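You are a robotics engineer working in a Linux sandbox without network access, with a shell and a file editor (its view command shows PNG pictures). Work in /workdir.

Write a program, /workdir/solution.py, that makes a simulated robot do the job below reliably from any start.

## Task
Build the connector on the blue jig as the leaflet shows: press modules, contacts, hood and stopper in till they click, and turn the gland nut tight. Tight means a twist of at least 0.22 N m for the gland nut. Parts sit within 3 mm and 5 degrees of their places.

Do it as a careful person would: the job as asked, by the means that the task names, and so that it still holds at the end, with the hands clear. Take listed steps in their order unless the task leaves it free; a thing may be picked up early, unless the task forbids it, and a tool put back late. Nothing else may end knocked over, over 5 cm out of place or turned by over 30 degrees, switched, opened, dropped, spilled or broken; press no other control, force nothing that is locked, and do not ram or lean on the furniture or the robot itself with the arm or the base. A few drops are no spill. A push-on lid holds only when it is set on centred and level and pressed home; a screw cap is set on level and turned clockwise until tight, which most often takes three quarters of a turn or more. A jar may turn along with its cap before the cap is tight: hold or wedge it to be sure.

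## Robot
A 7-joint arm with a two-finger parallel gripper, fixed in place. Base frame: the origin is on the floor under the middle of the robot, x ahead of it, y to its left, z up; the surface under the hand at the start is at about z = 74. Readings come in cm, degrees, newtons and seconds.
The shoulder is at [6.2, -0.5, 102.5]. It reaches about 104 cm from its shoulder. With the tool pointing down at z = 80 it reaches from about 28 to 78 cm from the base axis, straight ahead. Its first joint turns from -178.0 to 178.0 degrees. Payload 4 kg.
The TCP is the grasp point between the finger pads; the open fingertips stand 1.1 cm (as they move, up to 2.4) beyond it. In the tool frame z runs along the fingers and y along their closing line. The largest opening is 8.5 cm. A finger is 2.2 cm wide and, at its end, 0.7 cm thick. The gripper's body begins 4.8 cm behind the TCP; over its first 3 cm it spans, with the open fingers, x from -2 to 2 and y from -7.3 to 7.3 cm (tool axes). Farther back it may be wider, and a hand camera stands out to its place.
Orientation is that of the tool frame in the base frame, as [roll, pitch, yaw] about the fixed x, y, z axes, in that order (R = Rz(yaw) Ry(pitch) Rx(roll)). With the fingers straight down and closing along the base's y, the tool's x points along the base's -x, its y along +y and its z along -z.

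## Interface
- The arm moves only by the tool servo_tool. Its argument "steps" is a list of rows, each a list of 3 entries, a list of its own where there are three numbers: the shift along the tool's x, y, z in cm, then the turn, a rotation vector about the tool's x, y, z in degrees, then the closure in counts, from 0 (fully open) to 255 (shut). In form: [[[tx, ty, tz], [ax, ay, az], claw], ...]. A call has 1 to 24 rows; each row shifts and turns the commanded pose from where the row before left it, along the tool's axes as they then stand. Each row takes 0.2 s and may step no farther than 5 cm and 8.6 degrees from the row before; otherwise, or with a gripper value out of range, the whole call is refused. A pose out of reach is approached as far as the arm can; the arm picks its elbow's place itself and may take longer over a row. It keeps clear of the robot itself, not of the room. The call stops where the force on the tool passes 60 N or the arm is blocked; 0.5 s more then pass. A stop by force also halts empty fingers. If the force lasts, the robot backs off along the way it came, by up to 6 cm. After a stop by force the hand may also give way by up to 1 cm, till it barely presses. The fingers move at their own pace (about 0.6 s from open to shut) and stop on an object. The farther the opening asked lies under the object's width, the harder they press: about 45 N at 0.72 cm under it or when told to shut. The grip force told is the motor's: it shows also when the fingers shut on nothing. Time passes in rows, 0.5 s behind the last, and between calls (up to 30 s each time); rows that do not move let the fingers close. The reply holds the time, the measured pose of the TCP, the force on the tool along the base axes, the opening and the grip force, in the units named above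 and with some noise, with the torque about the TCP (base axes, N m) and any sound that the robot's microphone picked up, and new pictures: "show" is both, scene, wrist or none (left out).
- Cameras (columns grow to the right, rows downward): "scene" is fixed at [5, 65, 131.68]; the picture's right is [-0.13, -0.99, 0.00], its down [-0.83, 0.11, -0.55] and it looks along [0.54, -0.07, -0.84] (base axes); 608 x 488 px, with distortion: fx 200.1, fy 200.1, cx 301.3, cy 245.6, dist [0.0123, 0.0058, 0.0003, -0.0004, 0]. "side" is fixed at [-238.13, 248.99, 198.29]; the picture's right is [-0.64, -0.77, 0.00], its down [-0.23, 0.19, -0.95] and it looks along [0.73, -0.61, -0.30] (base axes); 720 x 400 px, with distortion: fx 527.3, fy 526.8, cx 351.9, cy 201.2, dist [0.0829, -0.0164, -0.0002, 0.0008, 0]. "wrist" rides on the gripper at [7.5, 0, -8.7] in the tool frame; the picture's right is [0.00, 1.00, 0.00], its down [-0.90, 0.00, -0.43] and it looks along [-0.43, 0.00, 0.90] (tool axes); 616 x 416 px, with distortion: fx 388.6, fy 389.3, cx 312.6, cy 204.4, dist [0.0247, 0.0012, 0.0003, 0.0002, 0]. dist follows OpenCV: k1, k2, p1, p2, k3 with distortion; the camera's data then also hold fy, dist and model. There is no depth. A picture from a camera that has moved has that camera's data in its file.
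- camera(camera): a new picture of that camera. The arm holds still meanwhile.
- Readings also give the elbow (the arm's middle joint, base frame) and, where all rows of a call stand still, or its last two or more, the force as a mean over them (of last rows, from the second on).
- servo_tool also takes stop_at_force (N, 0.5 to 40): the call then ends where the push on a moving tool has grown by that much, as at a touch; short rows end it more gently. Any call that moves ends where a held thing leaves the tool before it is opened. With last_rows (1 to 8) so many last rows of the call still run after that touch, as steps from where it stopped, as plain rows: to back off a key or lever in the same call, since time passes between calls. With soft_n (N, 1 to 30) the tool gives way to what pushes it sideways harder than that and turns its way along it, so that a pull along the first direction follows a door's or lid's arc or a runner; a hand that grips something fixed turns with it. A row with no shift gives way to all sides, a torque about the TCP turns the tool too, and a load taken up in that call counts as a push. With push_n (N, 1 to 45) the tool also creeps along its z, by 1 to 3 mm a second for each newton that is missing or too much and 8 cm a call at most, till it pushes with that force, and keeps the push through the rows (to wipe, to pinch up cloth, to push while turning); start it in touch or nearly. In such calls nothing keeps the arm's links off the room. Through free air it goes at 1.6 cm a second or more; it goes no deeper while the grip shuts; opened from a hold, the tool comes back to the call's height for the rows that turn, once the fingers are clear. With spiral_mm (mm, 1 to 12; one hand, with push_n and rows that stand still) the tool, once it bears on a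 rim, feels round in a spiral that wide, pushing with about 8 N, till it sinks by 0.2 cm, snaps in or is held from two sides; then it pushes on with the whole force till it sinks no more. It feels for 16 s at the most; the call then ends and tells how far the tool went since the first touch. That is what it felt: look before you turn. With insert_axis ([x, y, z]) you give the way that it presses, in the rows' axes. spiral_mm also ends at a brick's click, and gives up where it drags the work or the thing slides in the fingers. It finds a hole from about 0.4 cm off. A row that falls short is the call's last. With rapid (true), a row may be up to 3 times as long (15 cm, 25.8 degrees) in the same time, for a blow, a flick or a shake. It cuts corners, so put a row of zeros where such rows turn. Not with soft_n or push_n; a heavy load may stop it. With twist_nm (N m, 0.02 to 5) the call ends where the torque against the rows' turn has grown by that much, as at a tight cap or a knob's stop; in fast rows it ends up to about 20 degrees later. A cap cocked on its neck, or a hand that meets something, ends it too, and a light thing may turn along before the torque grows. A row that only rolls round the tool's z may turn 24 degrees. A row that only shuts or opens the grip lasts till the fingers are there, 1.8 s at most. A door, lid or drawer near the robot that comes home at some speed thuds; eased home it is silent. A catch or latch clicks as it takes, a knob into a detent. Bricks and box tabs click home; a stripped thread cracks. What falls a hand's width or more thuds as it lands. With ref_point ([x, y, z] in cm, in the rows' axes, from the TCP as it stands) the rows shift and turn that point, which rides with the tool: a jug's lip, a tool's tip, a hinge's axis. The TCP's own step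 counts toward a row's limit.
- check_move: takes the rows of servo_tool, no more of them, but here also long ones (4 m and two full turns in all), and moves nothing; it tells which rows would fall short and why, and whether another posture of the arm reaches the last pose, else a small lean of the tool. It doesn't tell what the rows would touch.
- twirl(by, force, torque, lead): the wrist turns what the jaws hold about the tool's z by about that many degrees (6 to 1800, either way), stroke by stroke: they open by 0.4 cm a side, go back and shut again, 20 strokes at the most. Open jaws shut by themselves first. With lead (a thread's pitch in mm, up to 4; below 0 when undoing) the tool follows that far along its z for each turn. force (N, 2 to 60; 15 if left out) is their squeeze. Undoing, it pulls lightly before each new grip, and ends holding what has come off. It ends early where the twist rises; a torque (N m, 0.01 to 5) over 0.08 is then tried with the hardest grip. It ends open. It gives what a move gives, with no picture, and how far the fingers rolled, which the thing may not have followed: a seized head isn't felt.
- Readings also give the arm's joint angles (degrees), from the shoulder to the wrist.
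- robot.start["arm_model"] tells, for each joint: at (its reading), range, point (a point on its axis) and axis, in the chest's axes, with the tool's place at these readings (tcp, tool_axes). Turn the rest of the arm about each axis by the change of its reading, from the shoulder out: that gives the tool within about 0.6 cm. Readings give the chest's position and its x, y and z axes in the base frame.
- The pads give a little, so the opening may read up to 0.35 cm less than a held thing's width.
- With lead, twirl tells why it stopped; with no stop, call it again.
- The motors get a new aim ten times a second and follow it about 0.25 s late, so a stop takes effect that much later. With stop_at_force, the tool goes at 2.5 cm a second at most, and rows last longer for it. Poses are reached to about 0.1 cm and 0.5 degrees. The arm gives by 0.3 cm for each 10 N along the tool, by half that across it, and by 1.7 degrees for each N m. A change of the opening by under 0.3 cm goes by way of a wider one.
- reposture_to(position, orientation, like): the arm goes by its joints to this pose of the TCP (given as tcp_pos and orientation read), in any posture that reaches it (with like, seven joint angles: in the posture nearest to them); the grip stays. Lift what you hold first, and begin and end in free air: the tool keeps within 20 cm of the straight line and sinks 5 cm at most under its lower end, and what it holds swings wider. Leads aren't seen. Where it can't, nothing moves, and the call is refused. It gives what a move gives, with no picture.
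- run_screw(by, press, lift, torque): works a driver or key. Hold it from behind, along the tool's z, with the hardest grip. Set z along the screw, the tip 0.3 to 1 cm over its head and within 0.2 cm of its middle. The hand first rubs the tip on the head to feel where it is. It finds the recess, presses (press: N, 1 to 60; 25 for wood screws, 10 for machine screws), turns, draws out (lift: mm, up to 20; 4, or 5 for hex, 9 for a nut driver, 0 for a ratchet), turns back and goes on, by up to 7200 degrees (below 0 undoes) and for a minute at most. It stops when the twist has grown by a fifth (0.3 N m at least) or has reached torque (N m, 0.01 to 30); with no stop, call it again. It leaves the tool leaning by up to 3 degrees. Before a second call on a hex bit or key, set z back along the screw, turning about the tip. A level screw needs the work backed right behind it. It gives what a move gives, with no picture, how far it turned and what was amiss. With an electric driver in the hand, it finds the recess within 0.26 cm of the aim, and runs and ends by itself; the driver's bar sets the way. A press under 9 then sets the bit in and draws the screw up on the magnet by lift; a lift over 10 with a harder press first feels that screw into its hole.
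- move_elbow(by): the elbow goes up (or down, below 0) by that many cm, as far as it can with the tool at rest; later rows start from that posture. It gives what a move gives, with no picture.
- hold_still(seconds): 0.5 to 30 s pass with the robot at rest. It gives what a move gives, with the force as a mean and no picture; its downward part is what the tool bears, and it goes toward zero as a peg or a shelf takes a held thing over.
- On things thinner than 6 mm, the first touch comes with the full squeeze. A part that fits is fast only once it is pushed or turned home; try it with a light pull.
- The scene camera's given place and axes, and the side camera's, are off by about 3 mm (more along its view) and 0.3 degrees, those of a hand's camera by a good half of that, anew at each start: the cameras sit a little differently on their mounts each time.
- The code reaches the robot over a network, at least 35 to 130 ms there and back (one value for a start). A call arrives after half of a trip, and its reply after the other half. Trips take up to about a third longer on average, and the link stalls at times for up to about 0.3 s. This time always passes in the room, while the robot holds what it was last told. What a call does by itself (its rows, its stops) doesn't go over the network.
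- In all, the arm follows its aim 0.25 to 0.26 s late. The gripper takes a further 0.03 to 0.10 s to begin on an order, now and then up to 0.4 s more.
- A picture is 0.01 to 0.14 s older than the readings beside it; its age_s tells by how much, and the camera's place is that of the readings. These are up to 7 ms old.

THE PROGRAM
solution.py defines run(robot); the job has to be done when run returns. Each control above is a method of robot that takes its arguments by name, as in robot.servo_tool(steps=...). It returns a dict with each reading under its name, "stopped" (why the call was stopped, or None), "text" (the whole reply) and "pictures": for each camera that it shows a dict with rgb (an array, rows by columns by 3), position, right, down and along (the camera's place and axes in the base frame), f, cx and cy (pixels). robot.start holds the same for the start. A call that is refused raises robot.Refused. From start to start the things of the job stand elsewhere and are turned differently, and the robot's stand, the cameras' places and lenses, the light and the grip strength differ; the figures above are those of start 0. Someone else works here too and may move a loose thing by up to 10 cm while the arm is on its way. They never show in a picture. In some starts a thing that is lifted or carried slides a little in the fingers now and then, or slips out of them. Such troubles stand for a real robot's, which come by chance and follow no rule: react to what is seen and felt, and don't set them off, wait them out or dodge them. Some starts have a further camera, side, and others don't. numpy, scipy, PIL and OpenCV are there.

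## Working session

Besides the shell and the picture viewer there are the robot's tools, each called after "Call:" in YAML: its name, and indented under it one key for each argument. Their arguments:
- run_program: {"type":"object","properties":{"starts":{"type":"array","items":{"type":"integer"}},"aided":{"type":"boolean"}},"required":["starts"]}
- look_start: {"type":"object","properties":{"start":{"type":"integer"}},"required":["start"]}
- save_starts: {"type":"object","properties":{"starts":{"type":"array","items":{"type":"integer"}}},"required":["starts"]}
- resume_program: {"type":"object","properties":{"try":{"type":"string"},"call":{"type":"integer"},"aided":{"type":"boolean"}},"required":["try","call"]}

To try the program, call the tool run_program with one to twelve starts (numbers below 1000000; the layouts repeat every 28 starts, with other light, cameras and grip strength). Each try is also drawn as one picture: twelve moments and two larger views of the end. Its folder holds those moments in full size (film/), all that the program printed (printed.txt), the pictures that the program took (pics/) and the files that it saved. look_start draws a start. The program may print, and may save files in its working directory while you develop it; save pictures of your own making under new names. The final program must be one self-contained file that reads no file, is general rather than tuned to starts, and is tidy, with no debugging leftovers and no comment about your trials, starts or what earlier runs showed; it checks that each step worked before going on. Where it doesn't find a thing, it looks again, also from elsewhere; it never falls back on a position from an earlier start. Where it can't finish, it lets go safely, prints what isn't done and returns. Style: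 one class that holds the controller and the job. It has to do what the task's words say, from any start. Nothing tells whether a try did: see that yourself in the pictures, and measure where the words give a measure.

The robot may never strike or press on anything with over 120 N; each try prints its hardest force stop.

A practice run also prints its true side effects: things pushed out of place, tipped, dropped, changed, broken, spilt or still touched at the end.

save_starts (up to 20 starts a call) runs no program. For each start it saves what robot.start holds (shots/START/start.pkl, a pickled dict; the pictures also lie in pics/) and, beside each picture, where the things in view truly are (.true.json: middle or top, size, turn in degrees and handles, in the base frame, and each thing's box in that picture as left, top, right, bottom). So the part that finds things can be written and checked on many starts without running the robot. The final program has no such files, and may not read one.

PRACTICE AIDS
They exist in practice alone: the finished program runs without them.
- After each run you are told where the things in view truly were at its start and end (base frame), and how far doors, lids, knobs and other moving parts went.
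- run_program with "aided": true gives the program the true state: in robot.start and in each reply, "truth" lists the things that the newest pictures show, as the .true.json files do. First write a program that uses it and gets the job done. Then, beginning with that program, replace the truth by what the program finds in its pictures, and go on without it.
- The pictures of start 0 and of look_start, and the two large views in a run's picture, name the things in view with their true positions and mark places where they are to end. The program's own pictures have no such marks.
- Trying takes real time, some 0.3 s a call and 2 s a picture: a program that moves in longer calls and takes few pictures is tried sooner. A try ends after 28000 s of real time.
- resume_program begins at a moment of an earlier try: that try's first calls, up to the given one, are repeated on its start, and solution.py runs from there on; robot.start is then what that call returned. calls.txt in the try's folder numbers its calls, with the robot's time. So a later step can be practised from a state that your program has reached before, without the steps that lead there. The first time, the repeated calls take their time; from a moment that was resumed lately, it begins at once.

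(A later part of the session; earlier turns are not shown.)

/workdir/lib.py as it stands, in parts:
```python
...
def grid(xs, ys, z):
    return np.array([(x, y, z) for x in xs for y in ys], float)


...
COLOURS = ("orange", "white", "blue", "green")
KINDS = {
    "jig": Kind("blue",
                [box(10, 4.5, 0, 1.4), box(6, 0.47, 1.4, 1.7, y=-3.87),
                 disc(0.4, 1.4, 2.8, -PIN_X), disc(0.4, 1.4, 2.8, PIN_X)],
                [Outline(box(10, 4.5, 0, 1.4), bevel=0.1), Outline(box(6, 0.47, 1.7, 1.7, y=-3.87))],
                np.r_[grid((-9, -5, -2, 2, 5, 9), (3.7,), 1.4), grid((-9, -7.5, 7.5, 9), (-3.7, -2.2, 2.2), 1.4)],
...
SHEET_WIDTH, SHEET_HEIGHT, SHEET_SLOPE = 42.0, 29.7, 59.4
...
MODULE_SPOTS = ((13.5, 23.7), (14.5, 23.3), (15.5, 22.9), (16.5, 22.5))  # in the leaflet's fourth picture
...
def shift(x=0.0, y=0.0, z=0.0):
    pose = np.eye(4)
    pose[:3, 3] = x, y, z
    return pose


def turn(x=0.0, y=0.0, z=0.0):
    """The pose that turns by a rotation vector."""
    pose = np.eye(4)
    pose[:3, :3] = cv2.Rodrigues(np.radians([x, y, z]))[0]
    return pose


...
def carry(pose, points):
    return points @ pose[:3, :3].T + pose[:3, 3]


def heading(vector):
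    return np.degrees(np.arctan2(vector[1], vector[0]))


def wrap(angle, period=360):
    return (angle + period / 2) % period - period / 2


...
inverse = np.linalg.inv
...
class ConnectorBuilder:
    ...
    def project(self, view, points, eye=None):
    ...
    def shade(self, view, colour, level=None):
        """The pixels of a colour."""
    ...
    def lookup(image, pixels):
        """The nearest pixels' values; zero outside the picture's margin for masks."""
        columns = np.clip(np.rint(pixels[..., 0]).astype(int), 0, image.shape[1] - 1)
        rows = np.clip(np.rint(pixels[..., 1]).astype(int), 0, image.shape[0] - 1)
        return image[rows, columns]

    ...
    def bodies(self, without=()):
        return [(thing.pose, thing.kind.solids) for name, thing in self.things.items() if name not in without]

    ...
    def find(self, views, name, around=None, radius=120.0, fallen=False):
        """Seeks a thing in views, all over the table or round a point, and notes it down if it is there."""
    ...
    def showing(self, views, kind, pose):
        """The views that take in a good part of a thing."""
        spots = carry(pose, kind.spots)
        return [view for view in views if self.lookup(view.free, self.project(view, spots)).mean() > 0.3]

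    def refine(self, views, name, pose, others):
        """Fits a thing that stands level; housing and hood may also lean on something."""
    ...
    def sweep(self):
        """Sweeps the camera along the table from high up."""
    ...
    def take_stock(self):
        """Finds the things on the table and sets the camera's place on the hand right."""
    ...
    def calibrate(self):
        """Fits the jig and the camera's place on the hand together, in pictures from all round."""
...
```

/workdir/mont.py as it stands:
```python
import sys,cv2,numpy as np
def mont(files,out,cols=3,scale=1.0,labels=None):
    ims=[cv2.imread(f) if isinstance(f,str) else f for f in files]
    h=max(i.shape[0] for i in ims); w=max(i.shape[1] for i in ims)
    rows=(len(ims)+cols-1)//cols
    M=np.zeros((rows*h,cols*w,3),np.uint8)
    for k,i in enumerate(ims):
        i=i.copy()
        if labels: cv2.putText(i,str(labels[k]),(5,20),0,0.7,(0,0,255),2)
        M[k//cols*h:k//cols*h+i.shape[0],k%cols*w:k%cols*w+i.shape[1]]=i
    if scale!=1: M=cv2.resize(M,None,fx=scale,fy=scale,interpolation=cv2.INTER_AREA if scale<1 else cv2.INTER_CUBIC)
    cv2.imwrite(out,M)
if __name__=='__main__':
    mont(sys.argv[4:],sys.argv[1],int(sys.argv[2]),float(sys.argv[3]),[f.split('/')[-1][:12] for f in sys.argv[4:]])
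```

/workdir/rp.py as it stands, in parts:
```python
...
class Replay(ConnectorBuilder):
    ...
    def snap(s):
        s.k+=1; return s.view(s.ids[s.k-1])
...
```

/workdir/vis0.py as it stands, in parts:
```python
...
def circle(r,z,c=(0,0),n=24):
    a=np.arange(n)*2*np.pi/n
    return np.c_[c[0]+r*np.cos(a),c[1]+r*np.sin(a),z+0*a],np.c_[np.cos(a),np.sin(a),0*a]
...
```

View /workdir/tmp/a.png

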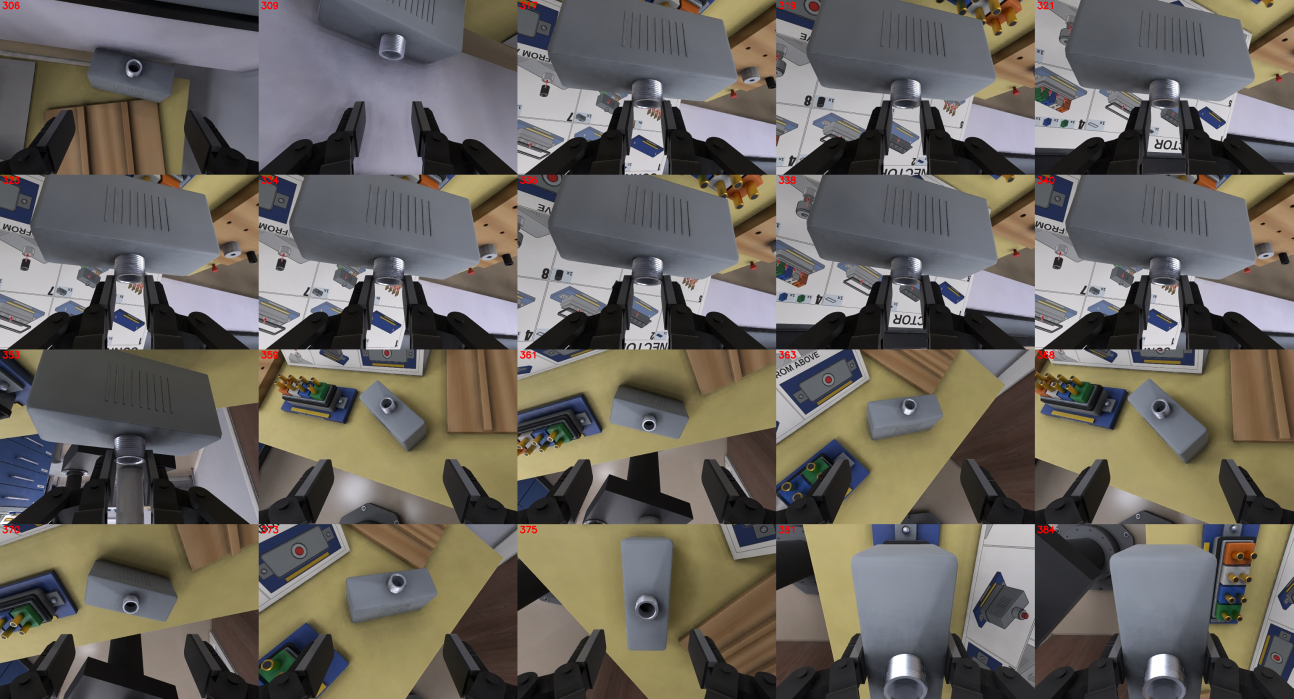

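View /workdir/tmp/b.png

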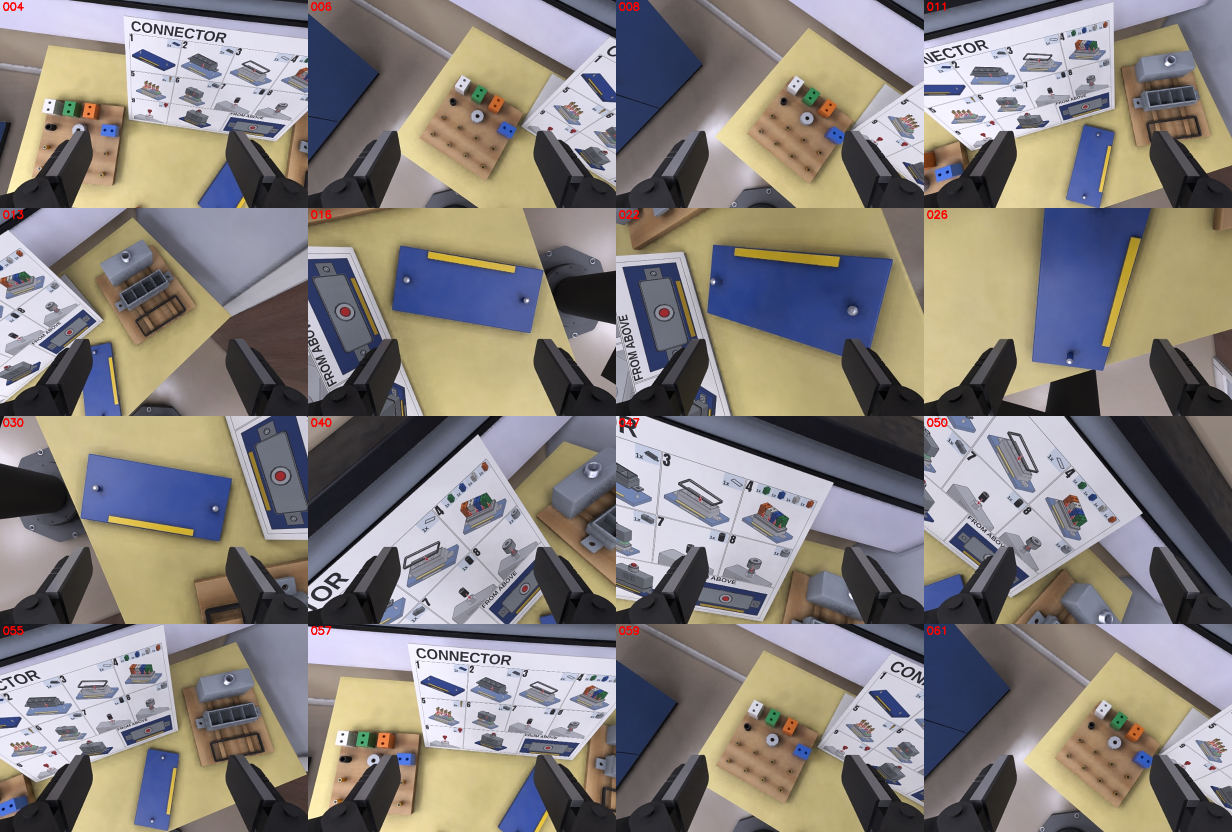

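```bash
cd /workdir && export OMP_NUM_THREADS=1 OPENBLAS_NUM_THREADS=1 && cat > t93.py <<'EOF'
from rp import *
from mont import mont
ims=[]
class P(Replay):
    def read_leaflet(s,views):
        sheet=s.things['leaflet'].pose
        print('leaflet',sheet[:3,3],heading(sheet[:3,0]),sheet[:3,2],carry(sheet,np.array([0,SHEET_HEIGHT/2,0])),s.things['leaflet'].score,s.balance)
        patch = grid((-0.2, 0, 0.2), (-0.25, 0, 0.25), 0)
        spots = np.c_[MODULE_SPOTS, np.zeros(4)][:, None] + patch
        for v in views+[s.snap() for _ in range(3)]:
            best=0,(),None,None
            for offset in grid(np.arange(-0.4, 0.5, 0.2), np.arange(-0.8, 0.9, 0.2), 0):
                pixels = s.project(v, carry(sheet, spots + offset))
                share = {c: s.lookup(s.shade(v, "grey" if c == "white" else c), pixels).mean(1) for c in COLOURS}
                for order in permutations(COLOURS):
                    sh=[share[c][k] for k, c in enumerate(order)]
                    if np.prod(sh)>best[0]: best=np.prod(sh),order,offset,np.array(sh)
            print(best)
            px=s.project(v,carry(sheet,spots[:,4])); c=px.mean(0)
            if 40<c[0]<576 and 40<c[1]<376:
                x,y=np.int32(c)-40
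                im=cv2.resize(v.picture['rgb'][y:y+80,x:x+80,::-1],None,fx=4,fy=4,interpolation=cv2.INTER_NEAREST).copy()
                m=np.zeros((416,616,3),np.uint8)
                for col,b in (('grey',(200,200,200)),('orange',(0,120,255)),('blue',(255,0,0)),('green',(0,200,0))): m[s.shade(v,col)]=b
                m=cv2.resize(m[y:y+80,x:x+80],None,fx=4,fy=4,interpolation=cv2.INTER_NEAREST).copy()
                for p in px:
                    for i in (im,m): cv2.circle(i,tuple(np.int32((p-(x,y)+.5)*4)),3,(255,0,255),-1)
                ims.append(np.r_[im,m])
b=P('050_start144'); b.take_stock(); mont(ims,'tmp/a.png',4,1)
EOF
python t93.py
```

```text
leaflet [48.39 33.84 75.  ] -43.60101092308442 [-0.59 -0.62  0.51] [53.61 39.32 87.78] 0.5578342680006053 [1.   1.01 0.93]
(0, (), None, None)
(0, (), None, None)
(0, (), None, None)
(0, (), None, None)
(0.008230452674897118, ('orange', 'white', 'blue', 'green'), array([ 0. , -0.8,  0. ]), array([0.11, 1.  , 0.33, 0.22]))
(0.021947873799725647, ('orange', 'white', 'blue', 'green'), array([ 0.4, -0.8,  0. ]), array([0.33, 0.89, 0.22, 0.33]))
(0.014631915866483765, ('orange', 'white', 'blue', 'green'), array([ 0.4, -0.8,  0. ]), array([0.22, 0.89, 0.33, 0.22]))
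(0.014631915866483765, ('orange', 'white', 'blue', 'green'), array([ 0.4, -0.8,  0. ]), array([0.22, 0.89, 0.33, 0.22]))
```

View /workdir/tmp/a.png

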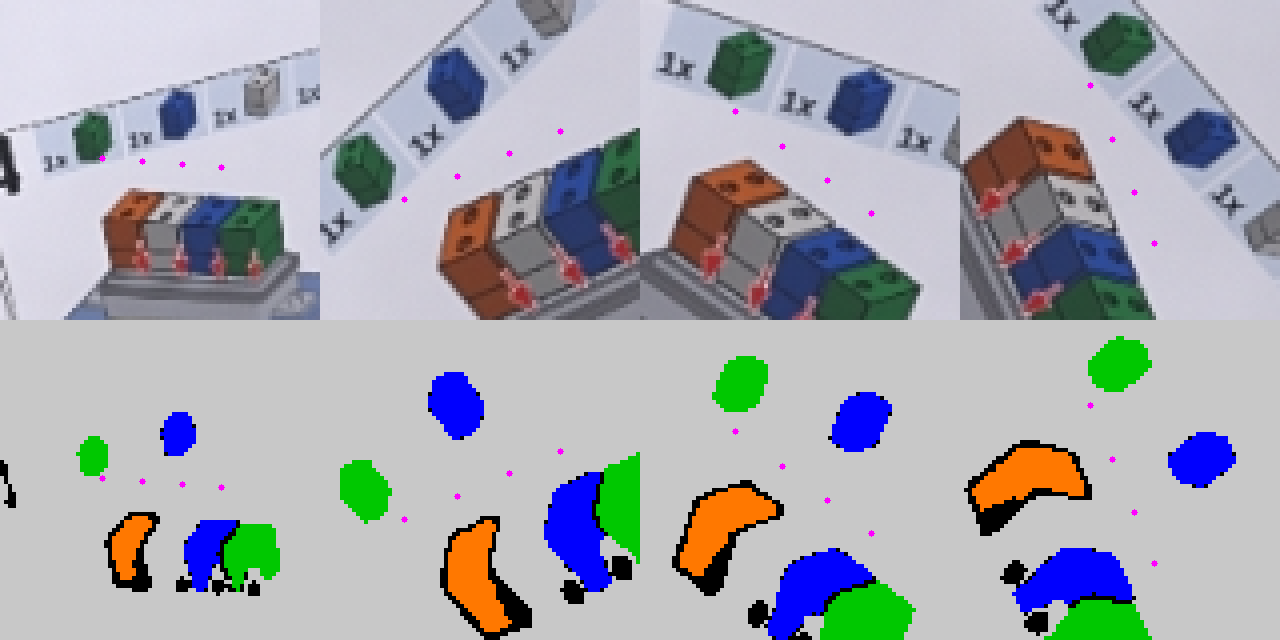

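```bash
cd /workdir && cat src/p1_see.py
```

```text
    # ---------------------------------------------------------------- pictures

    def snap(self):
        """A picture from the wrist, with what is needed to measure in it."""
        picture = self.robot.camera(camera="wrist")["pictures"]["wrist"]
        return self.view_of(picture)

    def view_of(self, picture):
        view = SimpleNamespace(picture=picture, tool=self.tool, opening=self.reading["grip_width"], shades={},
                               image=cv2.GaussianBlur(picture["rgb"].astype(np.float32), (0, 0), 0.6))
        view.past_fingers = self.free_mask(view, [(view.tool, self.fingers(view.opening, 0.12))])
        view.free = view.past_fingers
        if self.held:
            view.free = view.free & self.free_mask(view, [(view.tool @ self.held.grip, self.held.kind.solids)])
        on_table = self.shade(view, "yellow", 1.0)
        grey = view.image[..., 0]
        view.level = np.median(grey[on_table]) if on_table.mean() > 0.03 else np.percentile(grey[view.free], 75)
        view.shades = {}
        return view

    @staticmethod
    def fingers(opening, pad=0.0):
        """The fingers and their links as prisms in the tool frame."""
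        tip, half = fingertip(opening), opening / 2
        parts = ((1.1, 0, 0.75, 0, 3.8), (0.9, 0.5, 1.35, 0.6, 3.8), (1.4, 0.2, 2.1, 3.2, 4.6),
                 (1.95, 0.1, 3.2, 4.0, 7.5))
        return [box(a + pad, (outer - inner) / 2 + pad, tip - high - pad, tip - low + pad,
                    y=sign * (half + (outer + inner) / 2))
                for sign in (-1, 1) for a, inner, outer, low, high in parts]

    def eye(self, view):
        return view.tool @ self.mount

    def project(self, view, points, eye=None):
        picture = view.picture
        local = carry(inverse(self.eye(view) if eye is None else eye), points)
        depth = np.maximum(local[..., 2], 0.5)
        x, y = np.clip(local[..., 0] / depth, -3, 3), np.clip(local[..., 1] / depth, -3, 3)
        k1, k2, p1, p2 = picture.get("dist", np.zeros(4))[:4]
        r2 = x * x + y * y
        scale = 1 + (k1 + k2 * np.minimum(r2, 1.5)) * np.minimum(r2, 1.5)
        u = x * scale + 2 * p1 * x * y + p2 * (r2 + 2 * x * x)
        v = y * scale + p1 * (r2 + 2 * y * y) + 2 * p2 * x * y
        return np.stack([picture["f"] * u + picture["cx"], picture.get("fy", picture["f"]) * v + picture["cy"]], -1)

    def free_mask(self, view, bodies):
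        """The pixels that these bodies, given as (pose, prisms), leave free."""
        mask = np.ones(view.picture["rgb"].shape[:2], np.uint8)
        for pose, prisms in bodies:
            for prism in prisms:
                pixels = self.project(view, carry(pose, hull(prism)))
                cv2.fillConvexPoly(mask, cv2.convexHull(np.round(pixels).astype(np.int32)), 0)
        return cv2.erode(mask, np.ones((5, 5)), borderValue=0) > 0

    def shade(self, view, colour, level=None):
        """The pixels of a colour."""
        if colour not in view.shades:
            smooth = cv2.GaussianBlur(view.image, (0, 0), 0.6)
            hue, saturation, value = cv2.split(cv2.cvtColor((smooth * self.balance).astype(np.float32),
                                                            cv2.COLOR_RGB2HSV))
            channels = (np.where(hue > 320, hue - 360, hue), saturation, value / (level or view.level))
            ranges = SHADES[colour][:2] if level else SHADES[colour]
            inside = [(channel >= low) & (channel <= high) for channel, (low, high) in zip(channels, ranges)]
            view.shades[colour] = np.all(inside, axis=0) & view.past_fingers
        return view.shades[colour]

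    @staticmethod
    def lookup(image, pixels):
        """The nearest pixels' values; zero outside the picture's margin for masks."""
        columns = np.clip(np.rint(pixels[..., 0]).astype(int), 0, image.shape[1] - 1)
        rows = np.clip(np.rint(pixels[..., 1]).astype(int), 0, image.shape[0] - 1)
        return image[rows, columns]

    # ---------------------------------------------------------------- fitting

    def bodies(self, without=()):
        return [(thing.pose, thing.kind.solids) for name, thing in self.things.items() if name not in without]

    @staticmethod
    def gap(bodies, points, reach=6.0):
        """The distance of each point from the nearest body, up to reach."""
        least = np.full(points.shape[:-1], reach)
        flat = points.reshape(-1, 3)
        for pose, prisms in bodies:
            local = carry(inverse(pose), flat)
            low, high = local.min(0) - reach, local.max(0) + reach
            for p in prisms:
                if (p.x + p.a > low[0] and p.x - p.a < high[0] and p.y + p.b > low[1] and p.y - p.b < high[1]
                        and p.z1 > low[2] and p.z0 < high[2]):
                    least = np.minimum(least, distance(p, local).reshape(least.shape))
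        return least

    def in_sight(self, view, points, bodies, mask):
        rays = unit(self.eye(view)[:3, 3] - points)
        steps = np.r_[0.12, np.arange(0.3, 4, 0.3), np.arange(4, 10, 0.6), 11, 13, 16, 20]
        steps = steps[steps < np.linalg.norm(self.eye(view)[:3, 3] - points, axis=1).min()]
        hidden = self.gap(bodies, points[:, None] + steps[:, None] * rays[:, None], 0.1).min(1) < -0.04
        return ~hidden & self.lookup(mask, self.project(view, points))

    def contour(self, view, kind, pose):
        """What of a thing's outlines faces the camera: points, tangents, outward normals, dark side."""
        eye = carry(inverse(pose), self.eye(view)[:3, 3])
        rows = []
        for prism, side, dark, bevel in kind.outlines:
            rim, normals = border(prism, 0.5)
            normals = normals * side
            near = np.sum((eye - rim) * normals, 1) > 0
            for end, z, rounding in ((1, prism.z1, bevel), (-1, prism.z0, 0)):
                points = rim - rounding * normals + (z - rounding) * UP
                tangents = np.cross(UP, normals)
                outward = unit(np.cross(tangents, eye - points))
                outward *= np.sign(np.sum(outward * (normals + end * UP), 1))[:, None]
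                edge = np.c_[points + rounding * outward, tangents, outward, np.full(len(rim), dark * side)]
                rows.append(edge[near != (end * (eye[2] - z) > 0)])
            toward = (eye - (prism.x, prism.y, 0)) * (1, 1, 0)
            if side > 0 and prism.z1 - prism.z0 > 1 and near.any():
                for sign in (-1, 1):
                    edge = np.zeros(3)
                    for _ in range(3):
                        normal = sign * unit(np.cross(UP, toward - edge))
                        edge = np.sign(normal) * (prism.a - prism.r, prism.b - prism.r, 0) + prism.r * normal
                    for z in np.arange(prism.z0 + 0.3, prism.z1 - 0.2 - bevel, 0.4):
                        rows.append(np.r_[edge + (prism.x, prism.y, z), UP, normal, dark][None])
        rows = np.concatenate(rows)
        return carry(pose, rows[:, :3]), rows[:, 3:6] @ pose[:3, :3].T, rows[:, 6:9] @ pose[:3, :3].T, rows[:, 9]

    def edges(self, view, parts, others, span, mask):
        """Seeks the edges of parts, given as (kind, pose), within span pixels of where they are expected."""
        points, tangents, outward, dark = map(np.concatenate, zip(*(self.contour(view, *part) for part in parts)))
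        bodies = others + [(pose, kind.solids) for kind, pose in parts]
        seen = (self.in_sight(view, points + 0.06 * outward, bodies, mask)
                & self.in_sight(view, points - 0.1 * outward, others, mask))
        share = seen.mean()
        if not seen.any():
            return None
        points, tangents, outward, dark = points[seen], tangents[seen], outward[seen], dark[seen]
        pixels = self.project(view, points)
        along = unit(self.project(view, points + 0.01 * tangents) - pixels)
        across = along[:, ::-1] * (1, -1)
        across *= np.sign(np.sum(across * (self.project(view, points + 0.01 * outward) - pixels), 1))[:, None]
        offsets = np.arange(-span - 1, span + 1.01, 0.25)
        profile = 0
        for slide in (-1, 0, 1):
            at = ((pixels + slide * along)[:, None] + offsets[:, None] * across[:, None]).astype(np.float32)
            profile = profile + cv2.remap(view.image, at[..., 0], at[..., 1], cv2.INTER_LINEAR,
                                          borderMode=cv2.BORDER_REPLICATE) / 3
        change = (profile[:, 6:] - profile[:, :-6]) * 180 / view.level
        offsets = offsets[3:-3]
        strength = np.where(dark[:, None] == 0, np.linalg.norm(change, axis=2), dark[:, None] * change.sum(2) / 1.73)
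        left, middle, right = strength[:, :-2], strength[:, 1:-1], strength[:, 2:]
        peaks = np.where((middle >= left) & (middle >= right) & (middle > 5), middle, 0)
        best = np.argmax(np.sqrt(peaks) * np.exp(-0.5 * (offsets[1:-1] / span) ** 2), 1)
        pick = np.arange(len(best)), best
        bend = np.minimum(left[pick] - 2 * middle[pick] + right[pick], -1e-6)
        offset = offsets[1:-1][best] + 0.25 * np.clip((left[pick] - right[pick]) / (2 * bend), -1, 1)
        return SimpleNamespace(view=view, points=points, across=across, found=pixels + offset[:, None] * across,
                               weight=np.minimum(peaks[pick] / 20, 1), offset=offset, share=share)

    def fit(self, views, parts, spread, others, spans=(8, 5, 3, 2), tolerance=0.08, in_hand=False, mount_spread=None,
            frame=None):
        """Moves parts, given as (kind, pose), as one body onto the edges in the views.

        spread: how far the body may be off in each of the six directions of frame (by default the first
        part's pose). With mount_spread, the camera's place on the hand is corrected too.
        Returns the motion, the share of the visible outline that matches, and its count of points and its share.
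        """
        frame = parts[0][1] if frame is None else frame
        spread = np.r_[spread, np.zeros(6) if mount_spread is None else mount_spread]
        free = np.nonzero(spread)[0]
        state, mount = np.zeros(12), self.mount
        slack = {id(view): max(1.0, tolerance * self.scale(view, frame)) for view in views}

        def motion(values):
            return frame @ nudge(values[:6]) @ inverse(frame)

        def misses(values, back):
            return np.concatenate([np.sum(e.across * (self.project(
                e.view, carry(motion(values) @ back, e.points), e.view.tool @ mount @ nudge(values[6:])) - e.found), 1)
                for e in found])

        for span in (*spans, None):
            moved = [(kind, motion(state) @ pose) for kind, pose in parts]
            found = [self.edges(view, moved, others, span or round(slack[id(view)]) + 1.5,
                                view.past_fingers if in_hand else view.free) for view in views]
            found = [e for e in found if e]
            if not found:
                return SimpleNamespace(motion=np.eye(4), match=0.0, count=0, share=0.0, change=state[:6])
            weight = np.concatenate([e.weight for e in found])
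            back = inverse(motion(state))
            for _ in range(4 if span and len(free) else 0):
                miss = misses(state, back)
                slopes = np.stack([misses(state + 0.01 * np.eye(12)[i], back) - miss for i in free], 1) * 100
                trust = weight / (1 + (miss / max(0.5, span / 4)) ** 2)
                prior = 1 / spread[free] ** 2
                state[free] -= np.linalg.solve(slopes.T @ (trust[:, None] * slopes) + np.diag(prior),
                                               slopes.T @ (trust * miss) + prior * state[free])
            self.mount = mount @ nudge(state[6:])
        close = np.concatenate([np.abs(e.offset) < slack[id(e.view)] for e in found])
        return SimpleNamespace(motion=motion(state), match=np.mean(close * np.minimum(2 * weight, 1)), count=len(close),
                               share=max(e.share for e in found), change=state[:6])

    def scale(self, view, pose):
        """Pixels per cm at a pose."""
        return view.picture["f"] / apart(self.eye(view), pose)

    def colour_share(self, views, kind, pose, others):
        """The share of a thing's visible spots that have its colour."""
        spots = carry(pose, kind.spots if is_upright(pose) or kind.colour == "paper" else flanks(kind))
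        hits = [self.lookup(self.shade(view, kind.colour), self.project(view, spots))
                [self.in_sight(view, spots, others + [(pose, kind.solids)], view.free)] for view in views]
        hits = np.concatenate(hits)
        return min(hits.mean() / (GOLD_SHARE if kind.colour == "gold" else 1), 1) if len(hits) else 0.0

    # ---------------------------------------------------------------- finding

    def flattened(self, views, masks, kind, points):
        """Maps over a level grid of points: in how many views each is in sight, has the kind's colour,
        and lies on an edge, the last for four directions."""
        maps = np.zeros((6, *points.shape[:2]), np.float32)
        for view, mask in zip(views, masks):
            pixels = self.project(view, points).astype(np.float32)
            seen = cv2.remap(np.uint8(mask), pixels, None, cv2.INTER_NEAREST)
            if seen.any():
                flat = cv2.remap(view.image, pixels, None, cv2.INTER_LINEAR) / np.float32(0.25 * view.level)
                maps[0] += seen
                maps[1] += seen * cv2.remap(np.uint8(self.shade(view, kind.colour)), pixels, None, cv2.INTER_NEAREST)
                for k, way in enumerate(np.array([(1, 0), (1, 1), (0, 1), (-1, 1)])):
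                    change = np.roll(flat, way, (0, 1)) - np.roll(flat, -way, (0, 1))
                    maps[2 + k] += seen * np.minimum(np.sqrt(np.einsum("ijk,ijk->ij", change, change)), 1)
        return maps

    def guesses(self, views, masks, kind, turns, low, high, count):
        """The best few poses for a kind, by its colour and top outlines, between two corners on the table."""
        rims = [(*border(o.prism, 1.5), o.prism.z1) for o in kind.outlines[:5]
                if o.prism.z1 >= kind.spots[0, 2] - 1.5]
        rim = np.concatenate([points + (0, 0, z) for points, _, z in rims])
        normals = np.concatenate([normals for _, normals, _ in rims])
        margin = int(np.linalg.norm(np.r_[rim, kind.spots][:, :2], axis=1).max() / kind.step) + 2
        rows, columns = np.maximum((high - low)[:2] // kind.step, 1).astype(int)
        cells = np.mgrid[-margin:rows + margin, -margin:columns + margin, 0:1][..., 0].transpose(1, 2, 0)
        layers = {}

        def share(points, channels):
            hits, tries = np.zeros((2, rows, columns), np.float32)
            for (i, j), z, channel in zip(np.rint(points[:, :2] / kind.step).astype(int) + margin,
                                          points[:, 2].round(1), channels):
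                if z not in layers:
                    sheet = carry(self.table, low + cells * kind.step + z * UP)
                    layers[z] = self.flattened(views, masks, kind, sheet)
< truncated 45 characters >ows, j:j + columns]
                hits += layers[z][channel, i:i + rows, j:j + columns]
            return hits / np.maximum(tries + 0.15 * len(points), 0.8 * len(points))

        score, which = np.zeros((rows, columns), np.float32), np.zeros((rows, columns), int)
        for index, pose in enumerate(turns):
            ways = np.rint(heading(pose[:3, :3] @ normals.T) / 45).astype(int) % 4
            new = share(carry(pose, kind.spots), [1] * len(kind.spots)) * share(carry(pose, rim), 2 + ways)
            which[new > score] = index
            score = np.maximum(score, new)
        best = []
        while len(best) < count and score.max() > 0.08:
            i, j = np.unravel_index(score.argmax(), score.shape)
            best.append((score[i, j], self.table @ shift(*low + np.array([i, j, 0]) * kind.step) @ turns[which[i, j]]))
            score[max(i - 5, 0):i + 6, max(j - 5, 0):j + 6] = 0
        return best

    def floor(self, name, points, reach=0.0):
        """The height over the table of the highest stand within reach of each point."""
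        heights = np.zeros(points.shape[:-1])
        for stand in set(STANDS) & set(self.things) - {name}:
            local = carry(inverse(self.things[stand].pose), points) * (1, 1, 0) + UP
            for prism in self.things[stand].kind.solids:
                heights = np.maximum(heights, prism.z1 * (distance(prism._replace(z0=0, z1=2), local) < reach))
        return heights

    def known_parts(self, name):
        """All that is known but this thing, with the assembly part by part, as (kind, pose), the lowest first."""
        parts = [(other, thing.pose) for other, thing in self.things.items() if other != name]
        parts += [(other, self.things["jig"].pose @ shift(*seat)) for other, seat in self.fitted if name != "jig"]
        return sorted(((KINDS[sort_of(other)], pose) for other, pose in parts), key=lambda part: part[1][2, 3])

    def candidates(self, views, name, low, high, fallen):
        """Rough poses for a thing that rests level between two corners on the table, with their scores."""
        kind = self.kinds[sort_of(name)]
        rivals = [(pose, other.solids) for other, pose in self.known_parts(name)
                  if other.colour in lookalikes(kind.colour) or kind.colour == "wood"]
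        masks = [view.free & self.free_mask(view, rivals) for view in views]
        lies = [(np.eye(4), kind, kind.levels)]
        if fallen:
            area = carry(self.table, grid(*(np.arange(a, b, 1.0) for a, b in zip(low, high)), 0))
            levels, counts = np.unique(self.floor(name, area), return_counts=True)
            levels = {0, *levels[counts > 14]}
            lies = [(np.eye(4), kind, levels | set(kind.levels)), (*toppled(kind), levels)][:1 + (name != "gasket")]
        found = []
        for lie, look, levels in lies:
            step = np.degrees(1.5 * kind.step / np.linalg.norm(look.spots[:, :2], axis=1).max())
            turns = [turn(z=yaw) for yaw in np.arange(0, look.period or 1, step)]
            if name == "leaflet":
                turns = [turn(z=yaw) @ turn(x=SHEET_SLOPE) for yaw in range(-120, -59, 2)]
            for level in levels:
                for rough, pose in self.guesses(views, masks, look, turns, np.r_[low, level], np.r_[high, level], 3):
                    stands = abs(self.floor(name, pose[:3, 3], 3.5 * is_big(kind)) - level) < 0.8
                    found.append((rough * (1.0 if stands else 0.7), pose @ lie))
        return sorted(found, key=lambda guess: -guess[0])[:8 if fallen else 4]

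    def past_table(self, view):
        """The pixels that look past the table's edge."""
        picture, eye = view.picture, inverse(self.table) @ self.eye(view)
        rows, columns = np.indices(view.free.shape)
        rays = np.dstack([columns - picture["cx"], rows - picture["cy"], 0 * rows + picture["f"]]) @ eye[:3, :3].T
        spots = eye[:2, 3] - rays[..., :2] * eye[2, 3] / np.minimum(rays[..., 2:], -1e-6)
        return np.any(np.abs(spots) > self.table_size / 2 - 0.5, axis=2)

    def evidence(self, view, name):
        """A map of a picture: 1 for a part's colour where nothing known accounts for it, below 0 for other colours."""
        colour = KINDS[sort_of(name)].colour
        backdrop = self.past_table(view) & self.shade(view, colour)
        alike = backdrop * float(backdrop.mean() > 0.02)
        for other, pose in self.known_parts(name):
            alike[~self.free_mask(view, [(pose, other.solids)])] = other.colour in lookalikes(colour)
        return np.float32(view.free * np.where(self.shade(view, colour), 1 - alike, -0.4))

    def tumbled(self, views, name, low, high):
        """Rough poses for a small part that may lie any way on anything, by its silhouettes, with their scores."""
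        kind, maps = KINDS[sort_of(name)], [self.evidence(view, name) for view in views]
        spans = [np.arange(a, b, 0.4) for a, b in zip((*low, 0.4), (*high, top(self.kinds["jig"]) + 7))]
        points = carry(self.table, np.stack(np.meshgrid(*spans), -1).reshape(-1, 3))
        middle, size = shift(*points.mean(0)), max(prism.a for prism in kind.solids)
        density = sum(self.lookup(cv2.GaussianBlur(shown, (0, 0), 0.5 * size * self.scale(view, middle)) * view.free,
                                  self.project(view, points)) for view, shown in zip(views, maps))
        points, density = points[density > 0.25], density[density > 0.25]
        if not len(points):
            return []
        density[self.gap(self.room + self.bodies([name]), points) > 0.7 * top(kind)] = 0
        density[self.gap(self.room + self.bodies([name, "jig"]), points) < -0.3] = 0
        found = []
        for _ in range(4):
            if density.max() > 0:
                point = points[density.argmax()]
                found += self.silhouettes(views, maps, kind, point)
                density[np.linalg.norm(points - point, axis=1) < top(kind)] = 0
        return sorted(found, key=lambda guess: -guess[0])[:8]

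    def silhouettes(self, views, maps, kind, point):
        """The few poses of a kind near a point whose silhouettes best cover the evidence, with their scores."""
        line = np.linspace(-0.4, 0.4, 13) * top(kind)
        places = point + np.concatenate([grid(line, line, z) for z in line])
        poses, hulls = attitudes(kind), [hull(prism) for prism in kind.solids]
        scores = np.zeros((len(poses), len(places)))
        for view, shown in zip(views, maps):
            middle, scale = self.project(view, point), self.scale(view, shift(*point))
            if self.lookup(view.free, middle):
                half = int(0.5 * scale * top(kind)) + 2
                patch = cv2.getRectSubPix(shown, (8 * half, 8 * half), tuple(middle))
                patch = cv2.resize(patch, None, fx=0.5, fy=0.5, interpolation=cv2.INTER_AREA) / scale ** 2
                pixels = (self.project(view, places) - middle) / 2 + half
                for score, pose in zip(scores, poses):
                    shape = np.zeros((2 * half, 2 * half), np.float32)
                    for points in hulls:
                        drawn = (self.project(view, point + carry(pose, points)) - middle) / 2 + half - 0.5
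                        cv2.fillConvexPoly(shape, cv2.convexHull(np.int32(16 * drawn)), 1, shift=4)
                    score += self.lookup(cv2.matchTemplate(np.float32(patch), shape, cv2.TM_CCORR), pixels)
        best = []
        for k in np.argsort(-scores.max(1)):
            pose = shift(*places[scores[k].argmax()]) @ poses[k]
            likeness = [np.abs(np.diag(pose[:3, :3].T @ other[:3, :3]))[0 if kind.period else 2:] for _, other in best]
            if len(best) < 4 and scores[k].max() > 0 and all(cosines.min() < 0.9 for cosines in likeness):
                best.append((scores[k].max(), pose))
        return best

    def on_hood(self, views, name):
        """The likeliest pose for a part that stands on the fitted hood, where its colour does not give it away."""
        spots = grid((-5.7, -4.5, -3.3, 3.3, 4.5, 5.7), (-1.2, 0, 1.2), HOOD_TOP)
        fits = [self.refine(views, name, self.things["jig"].pose @ shift(*spot), self.bodies([name])) for spot in spots]
        return max(fits, key=lambda fit: fit[1])[0]

    def find(self, views, name, around=None, radius=120.0, fallen=False):
        """Seeks a thing in views, all over the table or round a point, and notes it down if it is there."""
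        kind, others = self.kinds[sort_of(name)], self.bodies([name])
        middle = np.zeros(2) if around is None else carry(inverse(self.table), around)[:2]
        bounds = np.maximum(middle - radius, -self.table_size / 2), np.minimum(middle + radius, self.table_size / 2)
        guesses = self.candidates(views, name, *bounds, fallen and is_big(kind))
        if fallen and not is_big(kind):
            guesses = self.tumbled(views, name, *bounds) + [(0, pose) for _, pose in guesses[:2]]
            if name == "nut":
                guesses.append((0, self.on_hood(views, name)))
        best = None
        for rough, pose in guesses:
            if best and rough < 0.6 * guesses[0][0] and best.score > (0.75 if fallen else 0.5):
                break
            near = self.showing(views, kind, pose)
            pose, match = (self.refine_fallen if fallen else self.refine)(near, name, pose, others)
            score = match * self.colour_share(near, kind, pose, others) if near else 0
            merit = score if fallen else score ** 2 * rough
            if score > 0.4 and (not best or merit > best.merit):
                best = SimpleNamespace(kind=kind, pose=pose, score=score, merit=merit)
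        if best:
            along = self.things[name].pose[:3, 0] if name in self.things else -self.table[:3, 1]
            if kind.period == 180 and best.pose[:3, 0] @ along < 0:
                best.pose = best.pose @ turn(z=180)
            self.things[name] = best
        return bool(best)

    def showing(self, views, kind, pose):
        """The views that take in a good part of a thing."""
        spots = carry(pose, kind.spots)
        return [view for view in views if self.lookup(view.free, self.project(view, spots)).mean() > 0.3]

    def refine(self, views, name, pose, others):
        """Fits a thing that stands level; housing and hood may also lean on something."""
        kind = self.kinds[sort_of(name)]
        spread = (1, 1, 0, 0, 0, 10 if kind.period or not is_upright(pose) else 0)
        spans, tolerance = ((8, 5, 3, 2), 0.1) if kind.step < 0.5 else ((13, 8, 5, 4), 0.5 * kind.step)
        result = self.fit(views, [(kind, pose)], spread, others, spans, tolerance, frame=shift(*pose[:3, 3]))
        if name in ("housing", "hood") and len(views) > 1:
            leaning = self.fit(views, [(kind, pose)], (1, 1, 1, 8, 8, 10), others, (13, 10, 8, 6, 4, 3, 2), tolerance)
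            if leaning.match > result.match + 0.04 and np.linalg.norm(leaning.change[3:5]) > 1.5:
                result = leaning
        return result.motion @ pose, result.match

    def laid_flat(self, kind, pose, others):
        """A pose tipped onto the part's nearest face, and moved up or down onto what is close under it."""
        up, middle = pose[2, :3], carry(pose, UP * top(kind) / 2)
        face = up * (np.abs(up) == np.abs(up).max()) if kind.period or abs(up[2]) > 0.7 else up * (1, 1, 0)
        axis = np.cross(pose[:3, :3] @ unit(face), UP)
        pose = shift(*middle) @ turn(*unit(axis) * np.degrees(np.arcsin(np.linalg.norm(axis)))) @ shift(*-middle) @ pose
        rises = np.arange(-1.2, 1.2, 0.04)
        clear = self.gap(self.room + others, carry(pose, skin(kind)) + rises[:, None, None] * UP).min(1) > 0
        return shift(z=rises[clear.argmax()]) @ pose if clear.argmax() else pose

    def seam(self, views, kind, pose, others):
        """How plainly the dark seam round a module shows where it should be."""
        rim = border(kind.solids[0], 0.4)[0] + MODULE_SEAM * UP
        total = 0.0
        for view in views:
            seen = rim[self.in_sight(view, carry(pose, rim), others + [(pose, kind.solids)], view.free)]
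            points = seen + np.linspace(-0.25, 0.25, 21)[:, None, None] * UP
            light = self.lookup(view.image.sum(2), self.project(view, carry(pose, points))) + 1
            total += np.sum(np.minimum(1 - light.min(0) / np.minimum(light[0], light[-1]), 0.15))
        return total

    def refine_fallen(self, views, name, pose, others):
        """Fits a part that may lie flat or lean on something, either end up. It has to rest on something."""
        kind = self.kinds[sort_of(name)]
        to_middle, points = shift(z=top(kind) / 2), np.r_[skin(kind), flanks(kind)]

        def settle(start, spread=(1, 1, 1, 15, 15, 15), spans=(13, 10, 8, 5, 3, 2)):
            result = self.fit(views, [(kind, start)], spread, others, spans, 0.1, frame=start @ to_middle)
            result.pose = result.motion @ start
            return result

        def likelihood(fitted):
            floats = self.gap(self.room + others, carry(fitted, points)).min() > 0.4
            inner = carry(fitted, points[points[:, 2] > (0.7 * top(kind) if fitted[2, 2] > 0.98 else -1)])
            hollow = ["jig"] * (not is_big(kind) and len(self.fitted) > 0)
            sunk = min(self.gap(self.bodies([name, *hollow]), inner).min(),
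                       self.gap(self.room, carry(fitted, points)).min()) < -0.4
            return 0.55 if floats or sunk else 1.0

        fits = [self.refine(views, name, pose if is_big(kind) else self.laid_flat(kind, pose, others), others)]
        across, middle = unit(np.cross(UP, pose[:3, 2]) + 0.01 * pose[:3, 0]), (pose @ to_middle)[:3, 3]
        for tilt in (0, 25, -25)[:(len(views) > 1) * (3 if is_big(kind) else 1)]:
            start = shift(*middle) @ turn(*tilt * across) @ shift(*-middle) @ pose
            start[2, 3] += carry(pose, points)[:, 2].min() - carry(start, points)[:, 2].min()
            result = settle(start)
            fits.append((result.pose, result.match - 0.06))
        pose, match = max(fits, key=lambda fit: fit[1] * likelihood(fit[0]))
        if name in ("gasket", "grommet"):  # they have no upper end
            pose = pose @ shift(z=top(kind)) @ turn(x=180) if pose[2, 2] < 0 else pose
        elif len(views) > 1:
            head = kind.solids[0]
            flips = (top(kind), head.z0 + head.z1)[:1 + (name == "stopper")]
            ends = [settle(start, (0.2, 0.2, 0.2, 1, 1, 1), (4, 3, 2))
                    for start in (pose, *(pose @ shift(z=z) @ turn(x=180) for z in flips))]
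            best = max(ends, key=lambda end: end.count * (end.match * likelihood(end.pose) - 0.35)
                       + (10 * self.seam(views, kind, end.pose, others) if name in COLOURS else 0))
            if best is not ends[0]:
                pose, match = best.pose, best.match - 0.04
        return pose, match * likelihood(pose)
```

```bash
cd /workdir && export OMP_NUM_THREADS=1 OPENBLAS_NUM_THREADS=1 && cat > t94.py <<'EOF'
from rp import *
T={132:(40.1,47.9,-43),133:(65.9,5.1,-88),134:(61.9,10,-90),135:(50.8,43.7,-45),136:(61.9,-5,-90),137:(43.9,51.1,-45),138:(54.4,47.3,-45),139:(61.4,47.3,-45),140:(47.3,47.3,-45),141:(46.2,39,-44),142:(54.4,40.2,-45),143:(61.4,47.3,-45),144:(54.3,40,-46),145:(49.7,52,-44),146:(57.9,43.7,-45),147:(61.6,11.6,-86),148:(54.4,47.3,-45),149:(52.2,45.9,-44),150:(61.9,5,-90),151:(43.6,50.8,-44),152:(47.3,54.3,-45),153:(53.6,45.7,-45),154:(61.1,0,-88),155:(43.8,50.8,-45)}
def err(n,p):
    x,y,a=T[n]; c=carry(p,np.array([0,SHEET_HEIGHT/2,0])); d=carry(inverse(shift(x,y)@turn(z=a)),c)
    return f"[{d[0]:5.2f} {d[1]:5.2f} {wrap(heading(p[:3,0])-a):5.1f}]"
for n in list(T)[int(sys.argv[1])::2]:
    s=Replay(f"{'049' if n<144 else '050'}_start{n}")
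    views=s.sweep(); s.find(views,'leaflet'); s.find(views,'jig'); p0=s.things['leaflet'].pose; sc=s.things['leaflet'].score
    s.calibrate(); o=s.bodies(['leaflet'])
    p1,m1=s.refine(views,'leaflet',p0,o)
    near=s.showing(views,KINDS['leaflet'],p0); p1,m1=s.refine(near,'leaflet',p0,o)
    t=time.time()
    fits=[s.refine(near,'leaflet',shift(*p1[:3,3])@turn(z=heading(p1[:3,0])+yaw)@shift(y=back)@turn(x=SHEET_SLOPE),o) for yaw,back in product((0,-2,2),(0,-1,1))]
    p2,m2=max(fits,key=lambda f:f[1])
    print(n,len(views),len(near),err(n,p0),f'{sc:.2f}',err(n,p1),f'{m1:.2f}',err(n,p2),f'{m2:.2f} {time.time()-t:.1f}s',flush=True)
EOF
(python t94.py 0 > tmp/o0.txt 2>&1 & python t94.py 1 > tmp/o1.txt 2>&1; wait); sort tmp/o0.txt tmp/o1.txt
```

```text
132 5 3 [-0.06 -2.35  -0.2] 0.82 [ 0.01 -2.43  -0.2] 1.00 [ 0.01 -2.43  -0.2] 1.00 0.5s
133 4 3 [ 0.08 -2.49   0.3] 0.88 [ 0.19 -2.38   0.4] 0.99 [ 0.19 -2.38   0.4] 0.99 0.5s
134 6 3 [ 0.08 -2.12   0.4] 0.87 [ 0.04 -2.41   0.1] 1.00 [ 0.04 -2.42   0.1] 1.00 0.5s
135 4 3 [-0.27 -1.92  -0.0] 0.69 [-0.15 -1.98  -0.0] 1.00 [-0.15 -1.98  -0.0] 1.00 0.6s
136 4 3 [-0.12 -1.95  -0.0] 0.87 [-0.04 -2.09  -0.1] 1.00 [-0.04 -2.09  -0.1] 1.00 0.6s
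137 5 3 [ 0.08 -1.77   1.4] 0.63 [-0.15 -2.39  -0.2] 1.00 [-0.15 -2.39  -0.2] 1.00 0.5s
138 4 3 [-0.06 -1.99   0.1] 0.75 [-0.15 -2.11  -0.0] 1.00 [-0.15 -2.11  -0.0] 1.00 0.6s
139 4 3 [-0.33 -2.19   0.1] 0.92 [-0.11 -2.08  -0.0] 1.00 [-0.11 -2.08  -0.0] 1.00 0.5s
140 4 4 [-0.09 -1.62  -0.3] 0.57 [-0.15 -2.08  -0.1] 0.99 [-0.15 -2.08  -0.1] 0.99 0.7s
141 4 3 [-0.33 -2.28  -0.1] 0.80 [-0.28 -2.01  -0.3] 1.00 [-0.28 -2.01  -0.3] 1.00 0.6s
142 5 3 [-0.28 -1.88   0.1] 0.84 [-0.26 -2.08   0.1] 1.00 [-0.26 -2.08   0.1] 1.00 0.4s
143 3 2 [-0.50 -2.04   0.2] 0.86 [-0.10 -2.12  -0.2] 1.00 [-0.10 -2.12  -0.2] 1.00 0.3s
144 5 3 [ 0.19 -0.94   3.0] 0.56 [ 0.01 -0.97   2.4] 0.62 [ 0.09 -2.14   0.4] 1.00 0.4s
145 4 3 [-0.00 -2.03   0.0] 0.72 [ 0.28 -2.15  -0.0] 1.00 [ 0.28 -2.15  -0.0] 1.00 0.4s
146 5 3 [-0.24 -2.46   0.1] 0.87 [-0.30 -2.24   0.1] 0.99 [-0.30 -2.24   0.1] 0.99 0.4s
147 4 3 [ 0.11 -2.31  -0.4] 0.86 [ 0.02 -2.51  -0.5] 1.00 [ 0.02 -2.51  -0.5] 1.00 0.4s
148 5 3 [-0.34 -2.04   0.1] 0.87 [-0.34 -2.09   0.0] 1.00 [-0.34 -2.09   0.0] 1.00 0.4s
149 5 3 [ 0.08 -2.40   0.2] 0.83 [ 0.37 -2.43   0.2] 0.97 [ 0.37 -2.43   0.2] 0.97 0.4s
150 5 3 [-0.17 -1.92   0.3] 0.84 [ 0.17 -1.93   0.2] 0.97 [ 0.17 -1.93   0.2] 0.97 0.4s
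151 4 4 [-0.40 -1.94  -0.1] 0.91 [-0.23 -1.95  -0.3] 0.98 [-0.23 -1.95  -0.3] 0.99 0.5s
152 5 3 [-0.29 -1.79   0.3] 0.78 [-0.38 -2.04   0.3] 1.00 [-0.38 -2.04   0.3] 1.00 0.4s
153 5 3 [ 0.18 -1.93  -0.0] 0.73 [ 0.14 -1.98  -0.1] 1.00 [ 0.14 -1.98  -0.1] 1.00 0.4s
154 3 3 [-0.22 -2.13   0.1] 0.79 [-0.25 -2.03   0.1] 1.00 [-0.25 -2.03   0.1] 1.00 0.4s
155 5 3 [-0.19 -2.00   0.0] 0.89 [-0.01 -1.97  -0.2] 1.00 [-0.01 -1.97  -0.2] 1.00 0.4s
```

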